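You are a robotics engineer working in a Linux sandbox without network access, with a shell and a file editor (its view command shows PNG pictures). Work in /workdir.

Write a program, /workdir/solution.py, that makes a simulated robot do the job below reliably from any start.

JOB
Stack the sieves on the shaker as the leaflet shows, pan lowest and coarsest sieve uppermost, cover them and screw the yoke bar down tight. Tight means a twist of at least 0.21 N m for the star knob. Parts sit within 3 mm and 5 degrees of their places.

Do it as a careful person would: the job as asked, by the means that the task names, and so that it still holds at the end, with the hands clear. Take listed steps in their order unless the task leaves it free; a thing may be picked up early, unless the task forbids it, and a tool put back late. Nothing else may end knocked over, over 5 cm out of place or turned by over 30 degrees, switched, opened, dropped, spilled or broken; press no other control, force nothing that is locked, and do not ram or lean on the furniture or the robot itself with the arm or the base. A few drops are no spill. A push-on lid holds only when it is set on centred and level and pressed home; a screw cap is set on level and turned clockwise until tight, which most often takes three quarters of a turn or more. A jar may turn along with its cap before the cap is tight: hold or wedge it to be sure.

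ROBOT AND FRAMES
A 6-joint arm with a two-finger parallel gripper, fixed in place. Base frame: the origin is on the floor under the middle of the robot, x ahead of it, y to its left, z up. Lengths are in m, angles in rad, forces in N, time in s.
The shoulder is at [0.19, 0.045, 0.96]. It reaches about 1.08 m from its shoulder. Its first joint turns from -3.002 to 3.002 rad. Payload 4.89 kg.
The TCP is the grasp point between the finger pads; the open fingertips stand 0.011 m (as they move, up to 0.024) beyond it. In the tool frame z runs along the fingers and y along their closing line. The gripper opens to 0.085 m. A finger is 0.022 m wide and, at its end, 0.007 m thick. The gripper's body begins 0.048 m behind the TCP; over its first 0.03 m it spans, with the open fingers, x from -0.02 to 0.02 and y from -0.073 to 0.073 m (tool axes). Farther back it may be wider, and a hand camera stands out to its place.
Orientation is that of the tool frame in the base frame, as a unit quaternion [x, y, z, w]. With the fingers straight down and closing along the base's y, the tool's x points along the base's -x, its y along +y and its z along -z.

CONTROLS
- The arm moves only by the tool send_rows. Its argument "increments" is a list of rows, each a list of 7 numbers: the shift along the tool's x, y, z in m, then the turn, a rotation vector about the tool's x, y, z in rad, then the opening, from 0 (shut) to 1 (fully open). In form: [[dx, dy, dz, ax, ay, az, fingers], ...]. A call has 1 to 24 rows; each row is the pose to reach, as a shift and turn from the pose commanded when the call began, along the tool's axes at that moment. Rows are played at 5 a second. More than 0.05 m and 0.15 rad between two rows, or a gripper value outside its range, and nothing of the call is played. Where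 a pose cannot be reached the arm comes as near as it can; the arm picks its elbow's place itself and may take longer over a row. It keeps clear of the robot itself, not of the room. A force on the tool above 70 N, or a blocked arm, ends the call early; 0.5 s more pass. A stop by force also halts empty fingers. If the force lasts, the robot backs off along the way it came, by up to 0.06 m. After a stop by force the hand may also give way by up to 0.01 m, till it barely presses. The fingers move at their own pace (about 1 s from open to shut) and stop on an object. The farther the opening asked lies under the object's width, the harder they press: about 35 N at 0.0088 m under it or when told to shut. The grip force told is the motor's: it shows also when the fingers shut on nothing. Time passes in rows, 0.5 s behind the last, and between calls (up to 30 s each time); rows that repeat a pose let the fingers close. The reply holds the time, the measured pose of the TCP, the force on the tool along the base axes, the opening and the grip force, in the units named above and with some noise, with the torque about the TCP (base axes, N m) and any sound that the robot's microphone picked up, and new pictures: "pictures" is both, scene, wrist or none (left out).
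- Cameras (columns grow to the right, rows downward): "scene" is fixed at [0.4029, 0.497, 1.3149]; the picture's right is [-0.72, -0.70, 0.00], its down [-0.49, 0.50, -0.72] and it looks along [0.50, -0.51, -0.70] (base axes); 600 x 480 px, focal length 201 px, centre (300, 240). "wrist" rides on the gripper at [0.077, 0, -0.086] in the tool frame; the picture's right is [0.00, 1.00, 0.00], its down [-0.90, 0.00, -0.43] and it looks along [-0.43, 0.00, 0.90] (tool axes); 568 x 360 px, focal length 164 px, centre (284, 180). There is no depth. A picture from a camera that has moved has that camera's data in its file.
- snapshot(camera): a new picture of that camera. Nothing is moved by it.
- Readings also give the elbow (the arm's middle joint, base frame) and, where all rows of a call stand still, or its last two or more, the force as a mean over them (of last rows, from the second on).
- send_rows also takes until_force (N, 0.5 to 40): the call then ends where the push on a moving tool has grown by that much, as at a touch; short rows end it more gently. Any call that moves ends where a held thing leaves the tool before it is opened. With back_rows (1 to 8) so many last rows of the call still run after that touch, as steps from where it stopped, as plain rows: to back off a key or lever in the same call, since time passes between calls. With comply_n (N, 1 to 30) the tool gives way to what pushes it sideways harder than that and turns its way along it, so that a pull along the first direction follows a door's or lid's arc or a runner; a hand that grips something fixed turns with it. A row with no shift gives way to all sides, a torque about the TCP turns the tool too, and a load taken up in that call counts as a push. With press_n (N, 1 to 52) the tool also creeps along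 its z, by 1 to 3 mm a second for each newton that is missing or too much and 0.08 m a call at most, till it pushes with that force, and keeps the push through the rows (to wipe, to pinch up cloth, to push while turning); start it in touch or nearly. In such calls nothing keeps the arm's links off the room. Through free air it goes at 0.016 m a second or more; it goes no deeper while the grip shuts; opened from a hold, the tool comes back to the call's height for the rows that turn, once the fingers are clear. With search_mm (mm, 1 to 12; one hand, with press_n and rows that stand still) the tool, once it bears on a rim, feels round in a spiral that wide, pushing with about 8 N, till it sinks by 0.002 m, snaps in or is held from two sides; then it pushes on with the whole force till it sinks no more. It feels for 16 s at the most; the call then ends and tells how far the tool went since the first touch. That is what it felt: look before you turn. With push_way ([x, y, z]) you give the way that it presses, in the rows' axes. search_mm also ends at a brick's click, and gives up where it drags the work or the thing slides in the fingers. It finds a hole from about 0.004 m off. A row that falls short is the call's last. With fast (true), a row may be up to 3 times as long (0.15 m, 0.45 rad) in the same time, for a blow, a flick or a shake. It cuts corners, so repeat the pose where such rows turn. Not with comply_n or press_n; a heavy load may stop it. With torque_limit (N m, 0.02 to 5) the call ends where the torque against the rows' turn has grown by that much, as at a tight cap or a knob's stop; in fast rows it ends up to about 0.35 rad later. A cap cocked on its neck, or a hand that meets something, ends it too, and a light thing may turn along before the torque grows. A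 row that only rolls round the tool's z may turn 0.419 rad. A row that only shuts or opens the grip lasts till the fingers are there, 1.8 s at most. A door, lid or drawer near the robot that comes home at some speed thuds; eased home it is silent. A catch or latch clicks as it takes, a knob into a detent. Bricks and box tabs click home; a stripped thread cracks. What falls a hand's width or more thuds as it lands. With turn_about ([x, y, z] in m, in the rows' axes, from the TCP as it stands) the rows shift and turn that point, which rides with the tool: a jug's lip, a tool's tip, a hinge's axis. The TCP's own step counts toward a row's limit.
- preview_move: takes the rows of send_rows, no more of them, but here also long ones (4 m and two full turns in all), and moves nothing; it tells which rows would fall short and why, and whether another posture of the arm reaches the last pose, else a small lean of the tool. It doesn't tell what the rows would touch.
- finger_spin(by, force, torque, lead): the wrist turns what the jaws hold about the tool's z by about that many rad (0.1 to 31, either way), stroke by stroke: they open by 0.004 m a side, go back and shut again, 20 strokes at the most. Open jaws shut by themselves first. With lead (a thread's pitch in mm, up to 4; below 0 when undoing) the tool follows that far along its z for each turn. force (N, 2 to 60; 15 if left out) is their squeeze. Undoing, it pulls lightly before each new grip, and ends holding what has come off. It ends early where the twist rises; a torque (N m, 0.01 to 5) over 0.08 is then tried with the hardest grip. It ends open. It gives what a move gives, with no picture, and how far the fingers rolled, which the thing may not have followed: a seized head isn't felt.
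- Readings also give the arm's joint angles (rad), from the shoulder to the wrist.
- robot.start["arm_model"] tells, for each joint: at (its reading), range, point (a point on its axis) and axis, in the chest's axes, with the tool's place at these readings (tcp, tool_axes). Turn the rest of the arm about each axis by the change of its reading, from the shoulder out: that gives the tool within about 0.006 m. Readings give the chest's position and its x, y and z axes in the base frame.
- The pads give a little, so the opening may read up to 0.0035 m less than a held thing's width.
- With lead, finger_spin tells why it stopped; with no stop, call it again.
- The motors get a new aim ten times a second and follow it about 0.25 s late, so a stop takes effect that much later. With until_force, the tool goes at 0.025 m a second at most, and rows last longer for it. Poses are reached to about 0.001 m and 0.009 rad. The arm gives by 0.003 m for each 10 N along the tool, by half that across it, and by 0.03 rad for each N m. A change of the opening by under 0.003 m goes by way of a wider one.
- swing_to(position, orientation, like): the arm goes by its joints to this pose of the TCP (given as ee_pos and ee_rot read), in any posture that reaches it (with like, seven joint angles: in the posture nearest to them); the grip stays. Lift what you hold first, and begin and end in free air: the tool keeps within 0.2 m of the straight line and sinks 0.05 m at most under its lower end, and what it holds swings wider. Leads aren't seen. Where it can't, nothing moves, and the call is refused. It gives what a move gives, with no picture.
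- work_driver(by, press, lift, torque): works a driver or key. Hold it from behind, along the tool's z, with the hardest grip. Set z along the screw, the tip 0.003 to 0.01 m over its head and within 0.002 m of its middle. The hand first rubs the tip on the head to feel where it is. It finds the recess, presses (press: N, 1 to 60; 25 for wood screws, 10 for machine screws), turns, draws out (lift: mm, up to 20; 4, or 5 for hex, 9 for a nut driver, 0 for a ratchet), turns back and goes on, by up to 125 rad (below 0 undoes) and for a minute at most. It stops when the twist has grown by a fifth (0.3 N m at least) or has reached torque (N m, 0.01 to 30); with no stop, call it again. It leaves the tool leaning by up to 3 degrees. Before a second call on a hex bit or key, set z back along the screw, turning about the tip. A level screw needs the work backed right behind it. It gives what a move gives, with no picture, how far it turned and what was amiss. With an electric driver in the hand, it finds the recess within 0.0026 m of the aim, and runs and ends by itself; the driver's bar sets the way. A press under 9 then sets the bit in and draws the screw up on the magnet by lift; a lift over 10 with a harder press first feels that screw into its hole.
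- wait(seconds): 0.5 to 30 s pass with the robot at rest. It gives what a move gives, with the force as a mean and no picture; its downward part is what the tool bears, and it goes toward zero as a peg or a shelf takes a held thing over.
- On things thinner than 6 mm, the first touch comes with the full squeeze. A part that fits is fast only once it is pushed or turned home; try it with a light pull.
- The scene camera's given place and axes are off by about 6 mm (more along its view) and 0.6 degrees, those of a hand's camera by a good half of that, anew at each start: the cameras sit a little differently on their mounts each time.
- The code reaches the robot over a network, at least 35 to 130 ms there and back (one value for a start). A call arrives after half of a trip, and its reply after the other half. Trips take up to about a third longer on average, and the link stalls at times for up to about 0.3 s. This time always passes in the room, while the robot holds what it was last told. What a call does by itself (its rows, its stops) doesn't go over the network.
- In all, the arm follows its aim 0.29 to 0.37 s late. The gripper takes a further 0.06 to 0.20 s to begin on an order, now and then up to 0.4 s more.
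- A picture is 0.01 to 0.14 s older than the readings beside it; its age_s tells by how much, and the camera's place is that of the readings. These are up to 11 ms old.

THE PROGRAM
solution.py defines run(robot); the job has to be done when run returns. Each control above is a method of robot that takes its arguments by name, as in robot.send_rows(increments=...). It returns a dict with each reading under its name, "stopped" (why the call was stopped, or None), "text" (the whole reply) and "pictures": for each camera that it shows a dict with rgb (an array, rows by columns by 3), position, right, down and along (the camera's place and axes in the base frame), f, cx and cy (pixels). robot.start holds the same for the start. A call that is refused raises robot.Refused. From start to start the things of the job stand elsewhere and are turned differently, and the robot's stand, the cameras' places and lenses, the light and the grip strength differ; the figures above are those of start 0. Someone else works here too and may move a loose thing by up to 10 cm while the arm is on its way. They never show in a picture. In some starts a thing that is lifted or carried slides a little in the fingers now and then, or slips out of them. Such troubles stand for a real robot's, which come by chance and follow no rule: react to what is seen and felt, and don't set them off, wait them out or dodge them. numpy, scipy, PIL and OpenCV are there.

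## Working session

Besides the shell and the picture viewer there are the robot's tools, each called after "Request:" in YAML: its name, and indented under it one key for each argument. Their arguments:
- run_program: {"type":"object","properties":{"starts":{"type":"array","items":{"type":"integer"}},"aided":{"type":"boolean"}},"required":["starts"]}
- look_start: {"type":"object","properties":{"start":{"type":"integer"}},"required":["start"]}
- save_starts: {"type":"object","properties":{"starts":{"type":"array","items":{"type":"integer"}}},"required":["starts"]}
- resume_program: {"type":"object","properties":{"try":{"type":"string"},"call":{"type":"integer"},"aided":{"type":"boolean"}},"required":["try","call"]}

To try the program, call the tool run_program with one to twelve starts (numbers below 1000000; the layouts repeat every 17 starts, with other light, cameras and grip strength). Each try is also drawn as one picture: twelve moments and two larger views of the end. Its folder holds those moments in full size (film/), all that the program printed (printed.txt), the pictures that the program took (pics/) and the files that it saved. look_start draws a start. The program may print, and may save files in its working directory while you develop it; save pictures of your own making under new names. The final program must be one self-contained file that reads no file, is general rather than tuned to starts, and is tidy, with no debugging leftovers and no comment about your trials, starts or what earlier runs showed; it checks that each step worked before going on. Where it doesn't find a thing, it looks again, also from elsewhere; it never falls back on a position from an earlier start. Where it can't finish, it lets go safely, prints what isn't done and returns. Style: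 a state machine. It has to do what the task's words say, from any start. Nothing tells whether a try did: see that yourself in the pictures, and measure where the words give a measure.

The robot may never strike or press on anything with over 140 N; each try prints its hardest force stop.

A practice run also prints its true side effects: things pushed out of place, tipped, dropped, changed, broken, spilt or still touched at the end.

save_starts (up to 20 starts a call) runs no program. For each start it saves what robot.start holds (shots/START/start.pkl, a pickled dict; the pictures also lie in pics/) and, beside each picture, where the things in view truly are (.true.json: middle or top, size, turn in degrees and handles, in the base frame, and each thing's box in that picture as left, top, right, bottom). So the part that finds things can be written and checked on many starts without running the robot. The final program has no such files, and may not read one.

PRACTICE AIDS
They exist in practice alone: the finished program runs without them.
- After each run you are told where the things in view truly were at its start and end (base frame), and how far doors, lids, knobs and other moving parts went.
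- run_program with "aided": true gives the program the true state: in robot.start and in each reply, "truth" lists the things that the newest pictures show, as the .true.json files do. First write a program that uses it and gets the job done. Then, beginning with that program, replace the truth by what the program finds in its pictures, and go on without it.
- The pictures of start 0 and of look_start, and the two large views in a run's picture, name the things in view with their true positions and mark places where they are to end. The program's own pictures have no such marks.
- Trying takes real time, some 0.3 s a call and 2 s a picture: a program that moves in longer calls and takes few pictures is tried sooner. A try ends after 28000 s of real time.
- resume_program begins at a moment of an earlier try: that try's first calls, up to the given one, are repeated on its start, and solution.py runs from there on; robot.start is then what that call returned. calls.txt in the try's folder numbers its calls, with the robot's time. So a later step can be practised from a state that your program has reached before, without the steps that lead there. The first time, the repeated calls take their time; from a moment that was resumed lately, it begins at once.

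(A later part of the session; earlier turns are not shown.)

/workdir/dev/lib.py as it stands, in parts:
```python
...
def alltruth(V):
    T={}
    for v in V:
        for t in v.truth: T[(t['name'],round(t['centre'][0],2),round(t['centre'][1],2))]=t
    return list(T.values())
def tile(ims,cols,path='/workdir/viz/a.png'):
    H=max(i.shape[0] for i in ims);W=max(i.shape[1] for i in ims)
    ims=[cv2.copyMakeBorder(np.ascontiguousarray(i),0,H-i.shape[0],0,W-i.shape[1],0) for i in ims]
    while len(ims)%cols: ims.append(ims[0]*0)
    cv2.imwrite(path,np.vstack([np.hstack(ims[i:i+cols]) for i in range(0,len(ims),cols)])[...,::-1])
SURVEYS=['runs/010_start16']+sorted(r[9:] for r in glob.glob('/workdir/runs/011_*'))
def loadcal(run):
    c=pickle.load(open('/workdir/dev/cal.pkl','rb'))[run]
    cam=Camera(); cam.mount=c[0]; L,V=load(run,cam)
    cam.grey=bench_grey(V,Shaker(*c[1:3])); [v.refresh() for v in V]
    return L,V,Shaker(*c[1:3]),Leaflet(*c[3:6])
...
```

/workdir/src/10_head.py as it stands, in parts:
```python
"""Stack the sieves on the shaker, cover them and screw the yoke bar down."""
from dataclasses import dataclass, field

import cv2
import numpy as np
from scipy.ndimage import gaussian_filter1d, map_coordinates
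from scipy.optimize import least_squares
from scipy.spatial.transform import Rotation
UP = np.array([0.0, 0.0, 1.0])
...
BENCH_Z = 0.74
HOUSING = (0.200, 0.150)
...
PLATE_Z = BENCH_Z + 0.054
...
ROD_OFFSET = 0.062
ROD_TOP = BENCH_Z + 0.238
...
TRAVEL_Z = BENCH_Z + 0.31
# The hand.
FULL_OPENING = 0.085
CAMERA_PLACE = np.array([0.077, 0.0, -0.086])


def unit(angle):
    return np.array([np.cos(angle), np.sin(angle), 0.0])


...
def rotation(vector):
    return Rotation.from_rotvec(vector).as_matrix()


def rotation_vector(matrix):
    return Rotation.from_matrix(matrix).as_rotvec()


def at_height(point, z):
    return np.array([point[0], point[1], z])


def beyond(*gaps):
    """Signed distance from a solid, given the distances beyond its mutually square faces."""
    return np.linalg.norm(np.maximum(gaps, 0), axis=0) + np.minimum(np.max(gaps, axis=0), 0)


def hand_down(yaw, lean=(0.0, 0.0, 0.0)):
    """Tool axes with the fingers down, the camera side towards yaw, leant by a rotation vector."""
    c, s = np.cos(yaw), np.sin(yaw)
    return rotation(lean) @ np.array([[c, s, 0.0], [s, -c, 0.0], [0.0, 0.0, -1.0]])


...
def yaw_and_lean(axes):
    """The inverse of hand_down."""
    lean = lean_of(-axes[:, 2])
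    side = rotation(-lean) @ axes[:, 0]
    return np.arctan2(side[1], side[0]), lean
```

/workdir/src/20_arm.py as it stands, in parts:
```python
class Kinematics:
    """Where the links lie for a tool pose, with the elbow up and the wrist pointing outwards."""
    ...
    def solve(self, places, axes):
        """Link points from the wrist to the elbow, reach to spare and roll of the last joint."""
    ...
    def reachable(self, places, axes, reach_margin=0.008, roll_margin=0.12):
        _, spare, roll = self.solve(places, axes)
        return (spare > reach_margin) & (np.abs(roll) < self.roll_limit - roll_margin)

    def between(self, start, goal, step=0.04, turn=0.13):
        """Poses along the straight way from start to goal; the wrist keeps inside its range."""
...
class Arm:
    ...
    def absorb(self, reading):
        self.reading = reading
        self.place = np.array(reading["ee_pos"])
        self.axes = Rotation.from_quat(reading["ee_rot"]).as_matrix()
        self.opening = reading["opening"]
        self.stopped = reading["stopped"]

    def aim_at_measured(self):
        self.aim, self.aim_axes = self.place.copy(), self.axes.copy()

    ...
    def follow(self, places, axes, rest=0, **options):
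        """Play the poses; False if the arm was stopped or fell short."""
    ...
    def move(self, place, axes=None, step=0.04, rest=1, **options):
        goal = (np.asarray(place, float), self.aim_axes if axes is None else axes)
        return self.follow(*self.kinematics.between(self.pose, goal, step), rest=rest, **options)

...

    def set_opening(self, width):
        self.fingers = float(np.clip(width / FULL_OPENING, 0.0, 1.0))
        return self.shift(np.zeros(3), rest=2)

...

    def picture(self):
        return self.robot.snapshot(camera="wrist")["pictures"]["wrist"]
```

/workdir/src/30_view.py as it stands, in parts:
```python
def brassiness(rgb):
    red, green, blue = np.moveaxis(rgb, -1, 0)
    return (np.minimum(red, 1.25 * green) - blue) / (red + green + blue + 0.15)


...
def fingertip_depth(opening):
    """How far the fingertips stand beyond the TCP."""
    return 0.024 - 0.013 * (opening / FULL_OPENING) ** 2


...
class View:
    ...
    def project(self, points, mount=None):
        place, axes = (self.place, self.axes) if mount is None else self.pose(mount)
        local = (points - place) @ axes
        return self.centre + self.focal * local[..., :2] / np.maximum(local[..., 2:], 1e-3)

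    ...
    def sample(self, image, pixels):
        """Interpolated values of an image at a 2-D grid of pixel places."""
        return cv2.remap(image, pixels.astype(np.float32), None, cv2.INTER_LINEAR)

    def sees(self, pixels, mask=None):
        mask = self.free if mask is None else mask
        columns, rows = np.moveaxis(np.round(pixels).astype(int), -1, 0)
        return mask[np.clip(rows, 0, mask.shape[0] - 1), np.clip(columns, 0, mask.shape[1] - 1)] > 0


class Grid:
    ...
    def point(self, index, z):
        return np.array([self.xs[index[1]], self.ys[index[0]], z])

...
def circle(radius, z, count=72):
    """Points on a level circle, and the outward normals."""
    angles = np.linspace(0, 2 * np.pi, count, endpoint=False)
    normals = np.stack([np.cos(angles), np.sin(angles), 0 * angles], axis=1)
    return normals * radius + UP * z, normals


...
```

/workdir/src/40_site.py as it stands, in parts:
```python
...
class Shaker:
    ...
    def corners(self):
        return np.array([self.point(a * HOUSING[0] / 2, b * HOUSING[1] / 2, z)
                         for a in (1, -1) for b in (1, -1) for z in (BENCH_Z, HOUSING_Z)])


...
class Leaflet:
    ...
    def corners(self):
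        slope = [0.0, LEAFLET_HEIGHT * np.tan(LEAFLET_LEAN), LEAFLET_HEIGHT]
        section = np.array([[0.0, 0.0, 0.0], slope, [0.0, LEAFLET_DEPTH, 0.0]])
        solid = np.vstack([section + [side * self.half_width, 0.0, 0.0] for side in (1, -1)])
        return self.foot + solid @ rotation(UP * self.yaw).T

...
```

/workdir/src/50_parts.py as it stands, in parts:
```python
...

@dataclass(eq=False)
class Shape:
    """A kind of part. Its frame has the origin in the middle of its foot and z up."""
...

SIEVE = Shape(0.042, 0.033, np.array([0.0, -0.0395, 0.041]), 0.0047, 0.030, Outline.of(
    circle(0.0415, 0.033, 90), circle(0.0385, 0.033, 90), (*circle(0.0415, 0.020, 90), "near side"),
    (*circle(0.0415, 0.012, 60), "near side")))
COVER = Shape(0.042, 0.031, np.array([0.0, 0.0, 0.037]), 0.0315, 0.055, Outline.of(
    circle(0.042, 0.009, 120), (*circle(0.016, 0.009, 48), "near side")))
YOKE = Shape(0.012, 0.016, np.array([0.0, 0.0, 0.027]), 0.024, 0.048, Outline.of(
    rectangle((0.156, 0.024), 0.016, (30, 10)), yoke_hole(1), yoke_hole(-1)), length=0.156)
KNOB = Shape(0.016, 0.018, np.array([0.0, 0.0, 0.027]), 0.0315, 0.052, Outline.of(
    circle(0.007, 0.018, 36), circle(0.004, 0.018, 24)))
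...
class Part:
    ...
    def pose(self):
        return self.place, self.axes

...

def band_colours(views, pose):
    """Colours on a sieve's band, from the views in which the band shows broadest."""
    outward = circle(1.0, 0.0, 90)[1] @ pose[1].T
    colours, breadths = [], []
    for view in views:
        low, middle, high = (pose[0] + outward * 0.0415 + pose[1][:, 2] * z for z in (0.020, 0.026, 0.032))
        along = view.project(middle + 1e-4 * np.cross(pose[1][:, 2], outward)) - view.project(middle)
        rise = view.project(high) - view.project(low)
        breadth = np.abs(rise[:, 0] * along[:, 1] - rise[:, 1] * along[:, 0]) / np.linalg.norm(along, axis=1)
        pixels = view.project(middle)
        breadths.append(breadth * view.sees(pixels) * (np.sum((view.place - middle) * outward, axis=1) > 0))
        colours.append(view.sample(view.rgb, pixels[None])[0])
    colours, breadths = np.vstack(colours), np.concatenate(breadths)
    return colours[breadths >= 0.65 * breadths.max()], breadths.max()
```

View /workdir/viz/a.png

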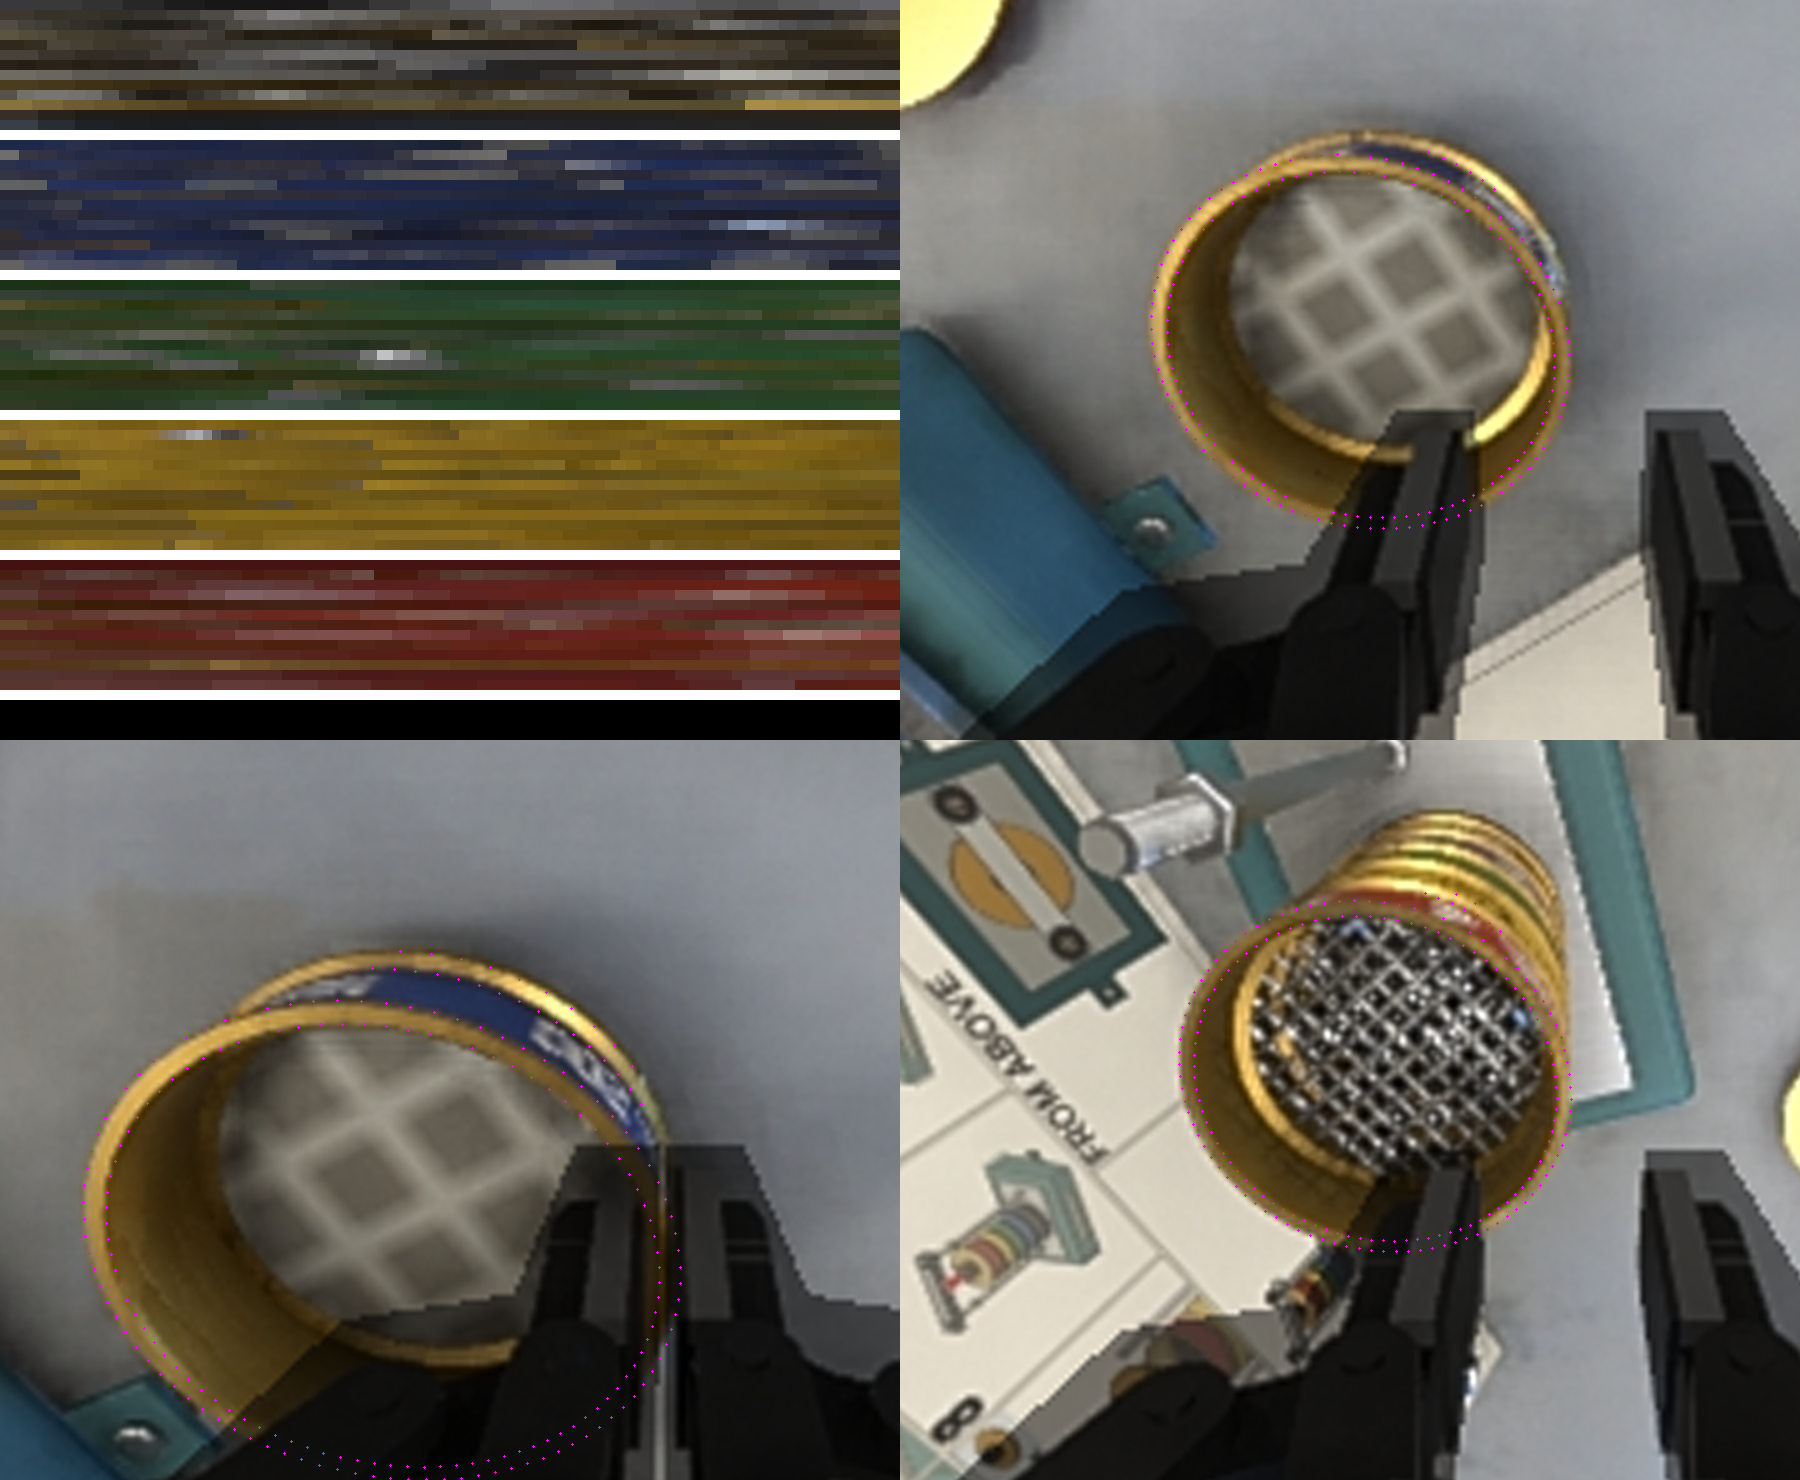

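```bash
cd /workdir && python3 - <<'E'
s=open('/workdir/src/50_parts.py').read()
s=s.replace('''def band_colours(views, pose):
    """Colours on a sieve's band, from the views in which the band shows broadest."""
''','''def sieve_likeness(views, pose):
    """How much a sieve looks like each of the stack: the pan has a brass floor, the others a coloured band."""
    steepest = max(views, key=lambda view: view.sees(view.project(pose[0])) * (
        (view.place - pose[0]) @ pose[1][:, 2] / np.linalg.norm(view.place - pose[0])))
    floor = steepest.project(pose[0] + np.vstack([circle(r, 0.012, 16)[0] for r in (0.005, 0.012)]) @ pose[1].T)
    solid = np.mean(brassiness(steepest.sample(steepest.rgb, floor[None])[0]) > 0.12)
    colours = band_colours(views, pose)
    hues = np.array([(1.0, 1.0, 1.0), *BAND_COLOURS.values()])
    gaps = np.linalg.norm((colours / colours.sum(axis=1, keepdims=True))[:, None]
                          - hues / hues.sum(axis=1, keepdims=True), axis=2)
    votes = np.bincount(np.argmin(gaps, axis=1), minlength=len(hues))[1:] / len(colours)
    return np.r_[solid, (1.0 - solid) * votes]


def band_colours(views, pose):
    """Colours on a sieve's band, from the places at which the band shows broadest."""
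''')
s=s.replace("    return colours[breadths >= 0.65 * breadths.max()], breadths.max()","    return colours[breadths >= 0.65 * breadths.max()] + 0.01")
s=s.replace('''@dataclass(eq=False)
class Part:''','''# The sieves from the finest to the coarsest, with the colours of their bands.
BAND_COLOURS = {"dust sieve": (0.28, 0.32, 0.55), "sand sieve": (0.30, 0.50, 0.29),
                "grit sieve": (0.90, 0.71, 0.21), "gravel sieve": (0.68, 0.30, 0.26)}
SIEVE_NAMES = ["pan", *BAND_COLOURS]
SIEVE_PITCH, SKIRT = 0.025, 0.008


@dataclass(eq=False)
class Part:''')
s=s.replace("np.array([0.0, -0.0395, 0.041])","np.array([0.0, 0.040, 0.039])").replace("np.array([0.0, 0.0, 0.037])","np.array([0.0, 0.0, 0.035])")
open('/workdir/src/50_parts.py','w').write(s)

s=open('/workdir/src/20_arm.py').read()
s=s.replace('''    def set_opening(self, width):''','''    def settle(self, place, axes, point=np.zeros(3), tolerance=0.0003, tries=5):
        """Correct the aim until a point that rides with the tool is measured where the pose puts it."""
        for _ in range(tries):
            miss = place + axes @ point - self.place - self.axes @ point
            twist = rotation_vector(axes @ self.axes.T)
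            if np.linalg.norm(miss * [1.0, 1.0, 0.4]) < tolerance and np.linalg.norm(twist) < 20 * tolerance:
                break
            twist *= np.linalg.norm(twist) > 10 * tolerance
            if not self.move(self.aim + miss - np.cross(twist, self.axes @ point), rotation(twist) @ self.aim_axes):
                return False
        return True

    def feel(self, offset, force=4.0, step=0.002):
        """Shift at an even, slow pace until the push on the tool has grown by force; True at a touch."""
        rows = int(np.ceil(np.linalg.norm(offset) / step))
        places = self.aim + np.outer(np.arange(1, rows + 1) / rows, offset)
        return not self.follow(places, np.tile(self.aim_axes, (rows, 1, 1)), rest=1, until_force=force)

    def set_opening(self, width):''')
s=s.replace('''    def picture(self):
''','''    def spin(self, **options):
        self.absorb(self.robot.finger_spin(**options))
        self.fingers = min(1.0, self.opening / FULL_OPENING)
        self.aim_at_measured()

    def picture(self):
''')
open('/workdir/src/20_arm.py','w').write(s)
E
cat > src/60_plan.py <<'E'


def hand_spheres(opening):
    """Spheres (x, y, z, radius) round the gripper and its camera, in the tool frame."""
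    half, tip = opening / 2, fingertip_depth(opening)
    spheres = [(0.0, 0.0, z, 0.04) for z in (-0.105, -0.14, -0.175, -0.21)]
    spheres += [(0.083, 0.0, -0.10, 0.03), (0.05, 0.0, -0.12, 0.025)]
    for side in (1, -1):
        spheres += [(x, side * (half + 0.004), tip - back, 0.006) for x in (-0.006, 0.006) for back in (0.005, 0.018)]
        spheres += [(0.0, side * (half + 0.014), tip - 0.045, 0.018), (0.0, side * (0.4 * half + 0.038), -0.07, 0.02)]
    return np.array(spheres)


def part_spheres(shape, pose):
    """Spheres that outline a part."""
    if shape.length:
        radius = 0.01
        points = np.outer(np.linspace(-0.07, 0.07, 9), [1.0, 0.0, 0.0]) + UP * radius
    else:
        radius = 0.006
        points = np.vstack([circle(shape.radius - radius, z, 16)[0] for z in (radius, shape.height - radius)])
    return np.c_[pose[0] + points @ pose[1].T, np.full(len(points), radius)]


def compose(outer, inner):
    return outer[0] + outer[1] @ inner[0], outer[1] @ inner[1]


def inverse(pose):
    return -pose[0] @ pose[1], pose[1].T


def raised(pose, height):
    return pose[0] + UP * height, pose[1]


@dataclass
class Site:
    """What stands on the bench, and ways of the arm between it."""
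    kinematics: Kinematics
    shaker: Shaker
    leaflet: Leaflet
    loose: list = field(default_factory=list)
    fitted: list = field(default_factory=list)

    def solids(self):
        """Corners of the solids that may hide the bench."""
        stack = [part_spheres(part.shape, part.pose)[:, :3] for part in self.fitted]
        return [self.leaflet.corners(), self.shaker.corners(), *([np.vstack(stack)] if stack else [])]

    def distance(self, points, ignore=()):
        across, back, z = np.moveaxis((points - self.shaker.centre) @ self.shaker.axes, -1, 0)
        gaps = [beyond(np.abs(across) - HOUSING[0] / 2, np.abs(back) - HOUSING[1] / 2, z - PLATE_Z - 0.004),
                beyond(np.hypot(np.abs(across) - ROD_OFFSET, back) - 0.008, z - ROD_TOP),
                self.leaflet.distance(points)]
        return np.min(gaps + [part.distance(points) for part in self.loose + self.fitted if part not in ignore], axis=0)

    def clearance(self, places, axes, spheres, ignore=()):
        """For each tool pose, the least gap between the arm and the room; -1 where it is out of reach."""
        (wrist, knuckle, end, elbow), _, _ = self.kinematics.solve(places, axes)
        links = [wrist, (wrist + knuckle) / 2, knuckle, (knuckle + end) / 2, end]
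        links += [end + share * (elbow - end) for share in np.linspace(0.15, 1.0, 7)]
        points = np.concatenate([places[:, None] + spheres[:, :3] @ np.swapaxes(axes, 1, 2), np.stack(links, 1)], 1)
        radii = np.r_[spheres[:, 3], np.full(len(links), 0.052)]
        over_bench = np.where(radii > 0.015, points[..., 2] - BENCH_Z, 1.0)
        gaps = np.minimum(self.distance(points, ignore), over_bench) - radii
        return np.where(self.kinematics.reachable(places, axes), gaps.min(axis=1), -1.0)

    def best_pose(self, poses, costs, opening, rise, ignore=(), least=0.004):
        """The tool pose that can be reached from above with most room and least cost; None if none has room."""
        places, axes = (np.array([pose[i] for pose in poses]) for i in (0, 1))
        gaps = np.min([self.clearance(places + UP * height, axes, hand_spheres(opening), ignore)
                       for height in np.linspace(0.0, rise, 4)], axis=0)
        _, spare, roll = self.kinematics.solve(places + UP * rise, axes)
        merit = (np.minimum(gaps, 0.03) / 0.03 + 0.5 * np.minimum(spare, 0.04) / 0.04 - 0.02 * roll ** 2
                 - np.asarray(costs) - 100 * (gaps < least))
        return poses[np.argmax(merit)] if gaps.max() >= least else None

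    def grasp_pose(self, part, upright_only=False):
        """A tool pose at which to shut the fingers on a part; the hand leans only where it must."""
        shape, poses, costs = part.shape, [], []
        yaws = (0.0, np.pi) if shape.length else np.radians(np.arange(0, 360, 10))
        pitches = (0,) if upright_only else (0, 10, -10, 20, -20, 30, -30)
        rolls = (0, 6, -6, 12, -12) if shape.length and not upright_only else (0,)
        for yaw, pitch, roll in itertools.product(yaws, np.radians(pitches), np.radians(rolls)):
            upright = hand_down(yaw)
            place = upright @ (shape.grip * [1.0, 1.0, -1.0]) + UP * (0.005 * abs(pitch) + 0.02 * abs(roll))
            poses.append(compose(part.pose, (place, upright @ rotation([roll, pitch, 0.0]))))
            costs.append(1.5 * bool(pitch or roll) + abs(pitch) + 3 * abs(roll))
        return self.best_pose(poses, costs, shape.approach_width, HOVER, [part])

    def free_spot(self, part, grip):
        """The pose of a held part on the bench nearby, where the upright hand can take it again."""
        yaw = np.arctan2(part.axes[1, 0], part.axes[0, 0])
        spots = np.array([self.shaker.point(across, back, BENCH_Z) for across in np.arange(-0.44, 0.45, 0.02)
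                          for back in np.arange(-0.14, 0.11, 0.02)])
        outline = part_spheres(part.shape, (np.zeros(3), rotation(UP * yaw)))
        room = np.min(self.distance(spots[:, None] + outline[:, :3], [part]) - outline[:, 3], axis=1)
        near = np.linalg.norm((spots - self.kinematics.base)[:, :2], axis=1) < 0.84
        spots, room = spots[near & (room > 0.025)], room[near & (room > 0.025)]
        for spot in spots[np.argsort(np.linalg.norm(spots - part.place, axis=1) - 3 * np.minimum(room, 0.05))]:
            trial = Part(part.shape, spot, rotation(UP * yaw))
            tool = compose(trial.pose, inverse(grip))
            if (self.best_pose([tool], [0.0], part.shape.approach_width, HOVER, [part], 0.012)
                    and self.grasp_pose(trial, upright_only=True)):
                return trial.pose
        return None

    def within_reach(self, place, axes):
        """The place, drawn towards the robot as far as is needed to reach it."""
        inward = at_height(self.kinematics.base - place, 0.0)
        for share in np.arange(0.0, 0.6, 0.01):
            if self.kinematics.solve((place + share * inward)[None], axes[None])[1][0] > 0.02:
                break
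        return place + share * inward

    def detours(self, start, goal, laden):
        """Lists of places to pass on the way, the better ones first. A load is kept low for as long as it can be."""
        if laden:
            away = at_height(start - goal, 0.0)
            sides = [[]] + [[self.shaker.point(across, back, start[2])]
                            for back in (-0.14, 0.0) for across in (0.24, -0.24)]
            if goal[2] > start[2] + 0.01:
                for distance, side in itertools.product((0.14, 0.19), sides):
                    for direction in (away / (np.linalg.norm(away) + 1e-9), unit(self.shaker.front)):
                        foot = at_height(goal + distance * direction, start[2])
                        yield side + [foot, at_height(foot, goal[2])]
            else:
                for side in sides:
                    yield side + [at_height(goal, start[2])]
        yield []
        for z in (BENCH_Z + 0.16, TRAVEL_Z, TRAVEL_Z + 0.06):
            z = max(z, start[2], goal[2])
            yield [at_height(start, z), at_height(goal, z)]
            yield [at_height(start, z), self.shaker.point(0.0, -0.15, z), at_height(goal, z)]

    def route(self, start, goal, spheres, laden=False, ignore=()):
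        """Tool poses along a way that keeps clear of everything known; None if there is none."""
        ends = self.clearance(*(np.array([start[i], goal[i]]) for i in (0, 1)), spheres, ignore)
        wanted, best = min(0.025, ends.min() - 0.001), (min(0.003, ends[0] - 0.001), None)
        for stops in self.detours(start[0], goal[0], laden):
            for turning_leg in range(len(stops) + 1):
                turned = [goal[1] if i >= turning_leg else start[1] for i in range(len(stops))]
                poses = [start, *((self.within_reach(*stop), stop[1]) for stop in zip(stops, turned)), goal]
                legs = [self.kinematics.between(a, b, 0.012) for a, b in zip(poses, poses[1:])]
                gap = self.clearance(*map(np.concatenate, zip(*legs)), spheres, ignore).min()
                if gap > best[0]:
                    best = (gap, poses)
                if best[0] >= wanted and best[1]:
                    break
            else:
                continue
            break
        if best[1] is None:
            return None
        legs = [self.kinematics.between(a, b, 0.03 if laden else 0.04) for a, b in zip(best[1], best[1][1:])]
        return tuple(map(np.concatenate, zip(*legs)))
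E
python3 - <<'E'
s=open('/workdir/src/10_head.py').read()
s=s.replace("from dataclasses import dataclass, field\n","import itertools\nfrom dataclasses import dataclass, field\nfrom enum import Enum, auto\n")
s=s.replace("from scipy.ndimage import gaussian_filter1d, map_coordinates","from scipy.ndimage import gaussian_filter1d")
s=s.replace("import least_squares","import least_squares, linear_sum_assignment")
s=s.replace("FULL_OPENING = 0.085\n","FULL_OPENING = 0.085\nHOVER = 0.055\n")
open('/workdir/src/10_head.py','w').write(s)
E
cat > dev/t_plan.py <<'E'
exec(open('/workdir/dev/lib.py').read())
def kind(n): return {'sieve cover':COVER,'yoke bar':YOKE,'star knob':KNOB,'leaflet':None}.get(n,SIEVE)
for run in SURVEYS:
    L,V,sh,lf=loadcal(run); T=alltruth(V); t0=time.time()
    site=Site(Kinematics(L[0]['reply']),sh,lf)
    site.loose=[Part(kind(t['name']),at_height(t['centre'],.74),rotation(UP*np.radians(t['yaw'])),name=t['name']) for t in T if kind(t['name'])]
    s=run[9:]
    for p in site.loose:
        g=site.grasp_pose(p)
        if g is None: s+=' NONE'; continue
        c=site.clearance(g[0][None],g[1][None],hand_spheres(p.shape.approach_width),[p])[0]
        s+=f" {p.name[:4]}:{c*1e3:.0f}/{np.degrees(np.linalg.norm(yaw_and_lean(g[1])[1])):.0f}"
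        if p.shape is SIEVE: l=sieve_likeness(V,p.pose); s+=f"[{l.argmax()}:{l.max():.1f},{np.sort(l)[-2]:.1f}]"
    print(s,round(time.time()-t0,1))
E
python3 dev/t_plan.py
```

```text
start16 catc:30/0[0:1.0,0.0] dust:44/0[1:0.8,0.0] sand:33/0[2:0.9,0.0] grit:44/0[3:1.0,0.0] grav:34/0[4:1.0,0.0] siev:31/0 yoke:26/0 star:35/0 star:32/20 0.2
start0 catc:44/20[0:1.0,0.0] dust:44/0[1:0.8,0.0] sand:34/0[2:0.8,0.0] grit:44/0[3:0.9,0.0] grav:44/0[4:0.8,0.0] siev:31/0 yoke:34/0 star:31/0 star:35/0 0.2
start10 catc:43/30[0:1.0,0.0] dust:36/0[1:0.6,0.0] sand:44/0[2:0.7,0.3] grit:44/0[3:1.0,0.0] grav:41/0[4:1.0,0.0] siev:43/0 yoke:30/0 star:31/20 star:35/0 0.2
start11 catc:44/0[0:1.0,0.0] dust:44/0[1:0.4,0.0] sand:32/0[2:0.7,0.0] grit:44/0[3:1.0,0.0] grav:30/0[4:0.7,0.0] siev:43/0 yoke:34/0 star:31/20 star:35/0 0.2
start13 catc:44/0[0:1.0,0.0] dust:44/0[1:0.7,0.0] sand:44/0[2:1.0,0.0] grit:44/0[3:1.0,0.0] grav:35/0[4:0.9,0.1] siev:43/0 yoke:34/0 star:30/0 star:32/0 0.2
start14 catc:34/0[0:1.0,0.0] dust:44/0[1:0.4,0.0] sand:34/0[2:0.1,0.0] grit:35/0[3:1.0,0.0] grav:44/0[4:0.9,0.0] siev:31/0 yoke:34/0 star:35/0 star:35/0 0.2
start15 catc:35/0[0:1.0,0.0] dust:44/0[1:0.9,0.0] sand:39/0[2:0.7,0.0] grit:44/0[3:1.0,0.0] grav:44/0[4:0.7,0.0] siev:43/0 yoke:34/0 star:34/0 star:28/10 0.2
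start18 catc:44/0[0:1.0,0.0] dust:44/0[1:0.8,0.0] sand:44/0[2:0.7,0.0] grit:44/0[3:1.0,0.0] grav:39/0[4:0.9,0.0] siev:43/0 yoke:34/0 star:33/0 star:35/0 0.2
start2 catc:44/0[0:1.0,0.0] dust:29/0[1:0.5,0.0] sand:44/0[2:0.7,0.1] grit:44/0[3:0.9,0.0] grav:37/0[4:1.0,0.0] siev:33/0 yoke:34/0 star:32/0 star:31/0 0.2
start4 catc:43/20[0:1.0,0.0] dust:44/0[1:0.6,0.0] sand:38/0[2:0.8,0.2] grit:44/0[3:1.0,0.0] grav:44/0[4:1.0,0.0] siev:43/0 yoke:34/0 star:31/0 star:33/0 0.2
start5 catc:44/0[0:1.0,0.0] dust:44/0[1:0.7,0.0] sand:30/0[2:0.7,0.0] grit:42/0[3:1.0,0.0] grav:31/0[3:0.7,0.3] siev:43/0 yoke:34/0 star:28/20 star:25/0 0.2
start7 catc:44/0[0:1.0,0.0] dust:44/0[1:0.7,0.0] sand:34/0[2:0.9,0.0] grit:44/0[3:1.0,0.0] grav:43/0[4:1.0,0.0] siev:43/0 yoke:34/20 star:21/0 star:31/0 0.2
start9 catc:33/0[0:1.0,0.0] dust:44/0[1:0.4,0.0] sand:44/0[2:0.8,0.0] grit:44/0[3:1.0,0.0] grav:44/0[4:1.0,0.0] siev:43/0 yoke:30/12 star:19/20 star:32/0 0.2
```

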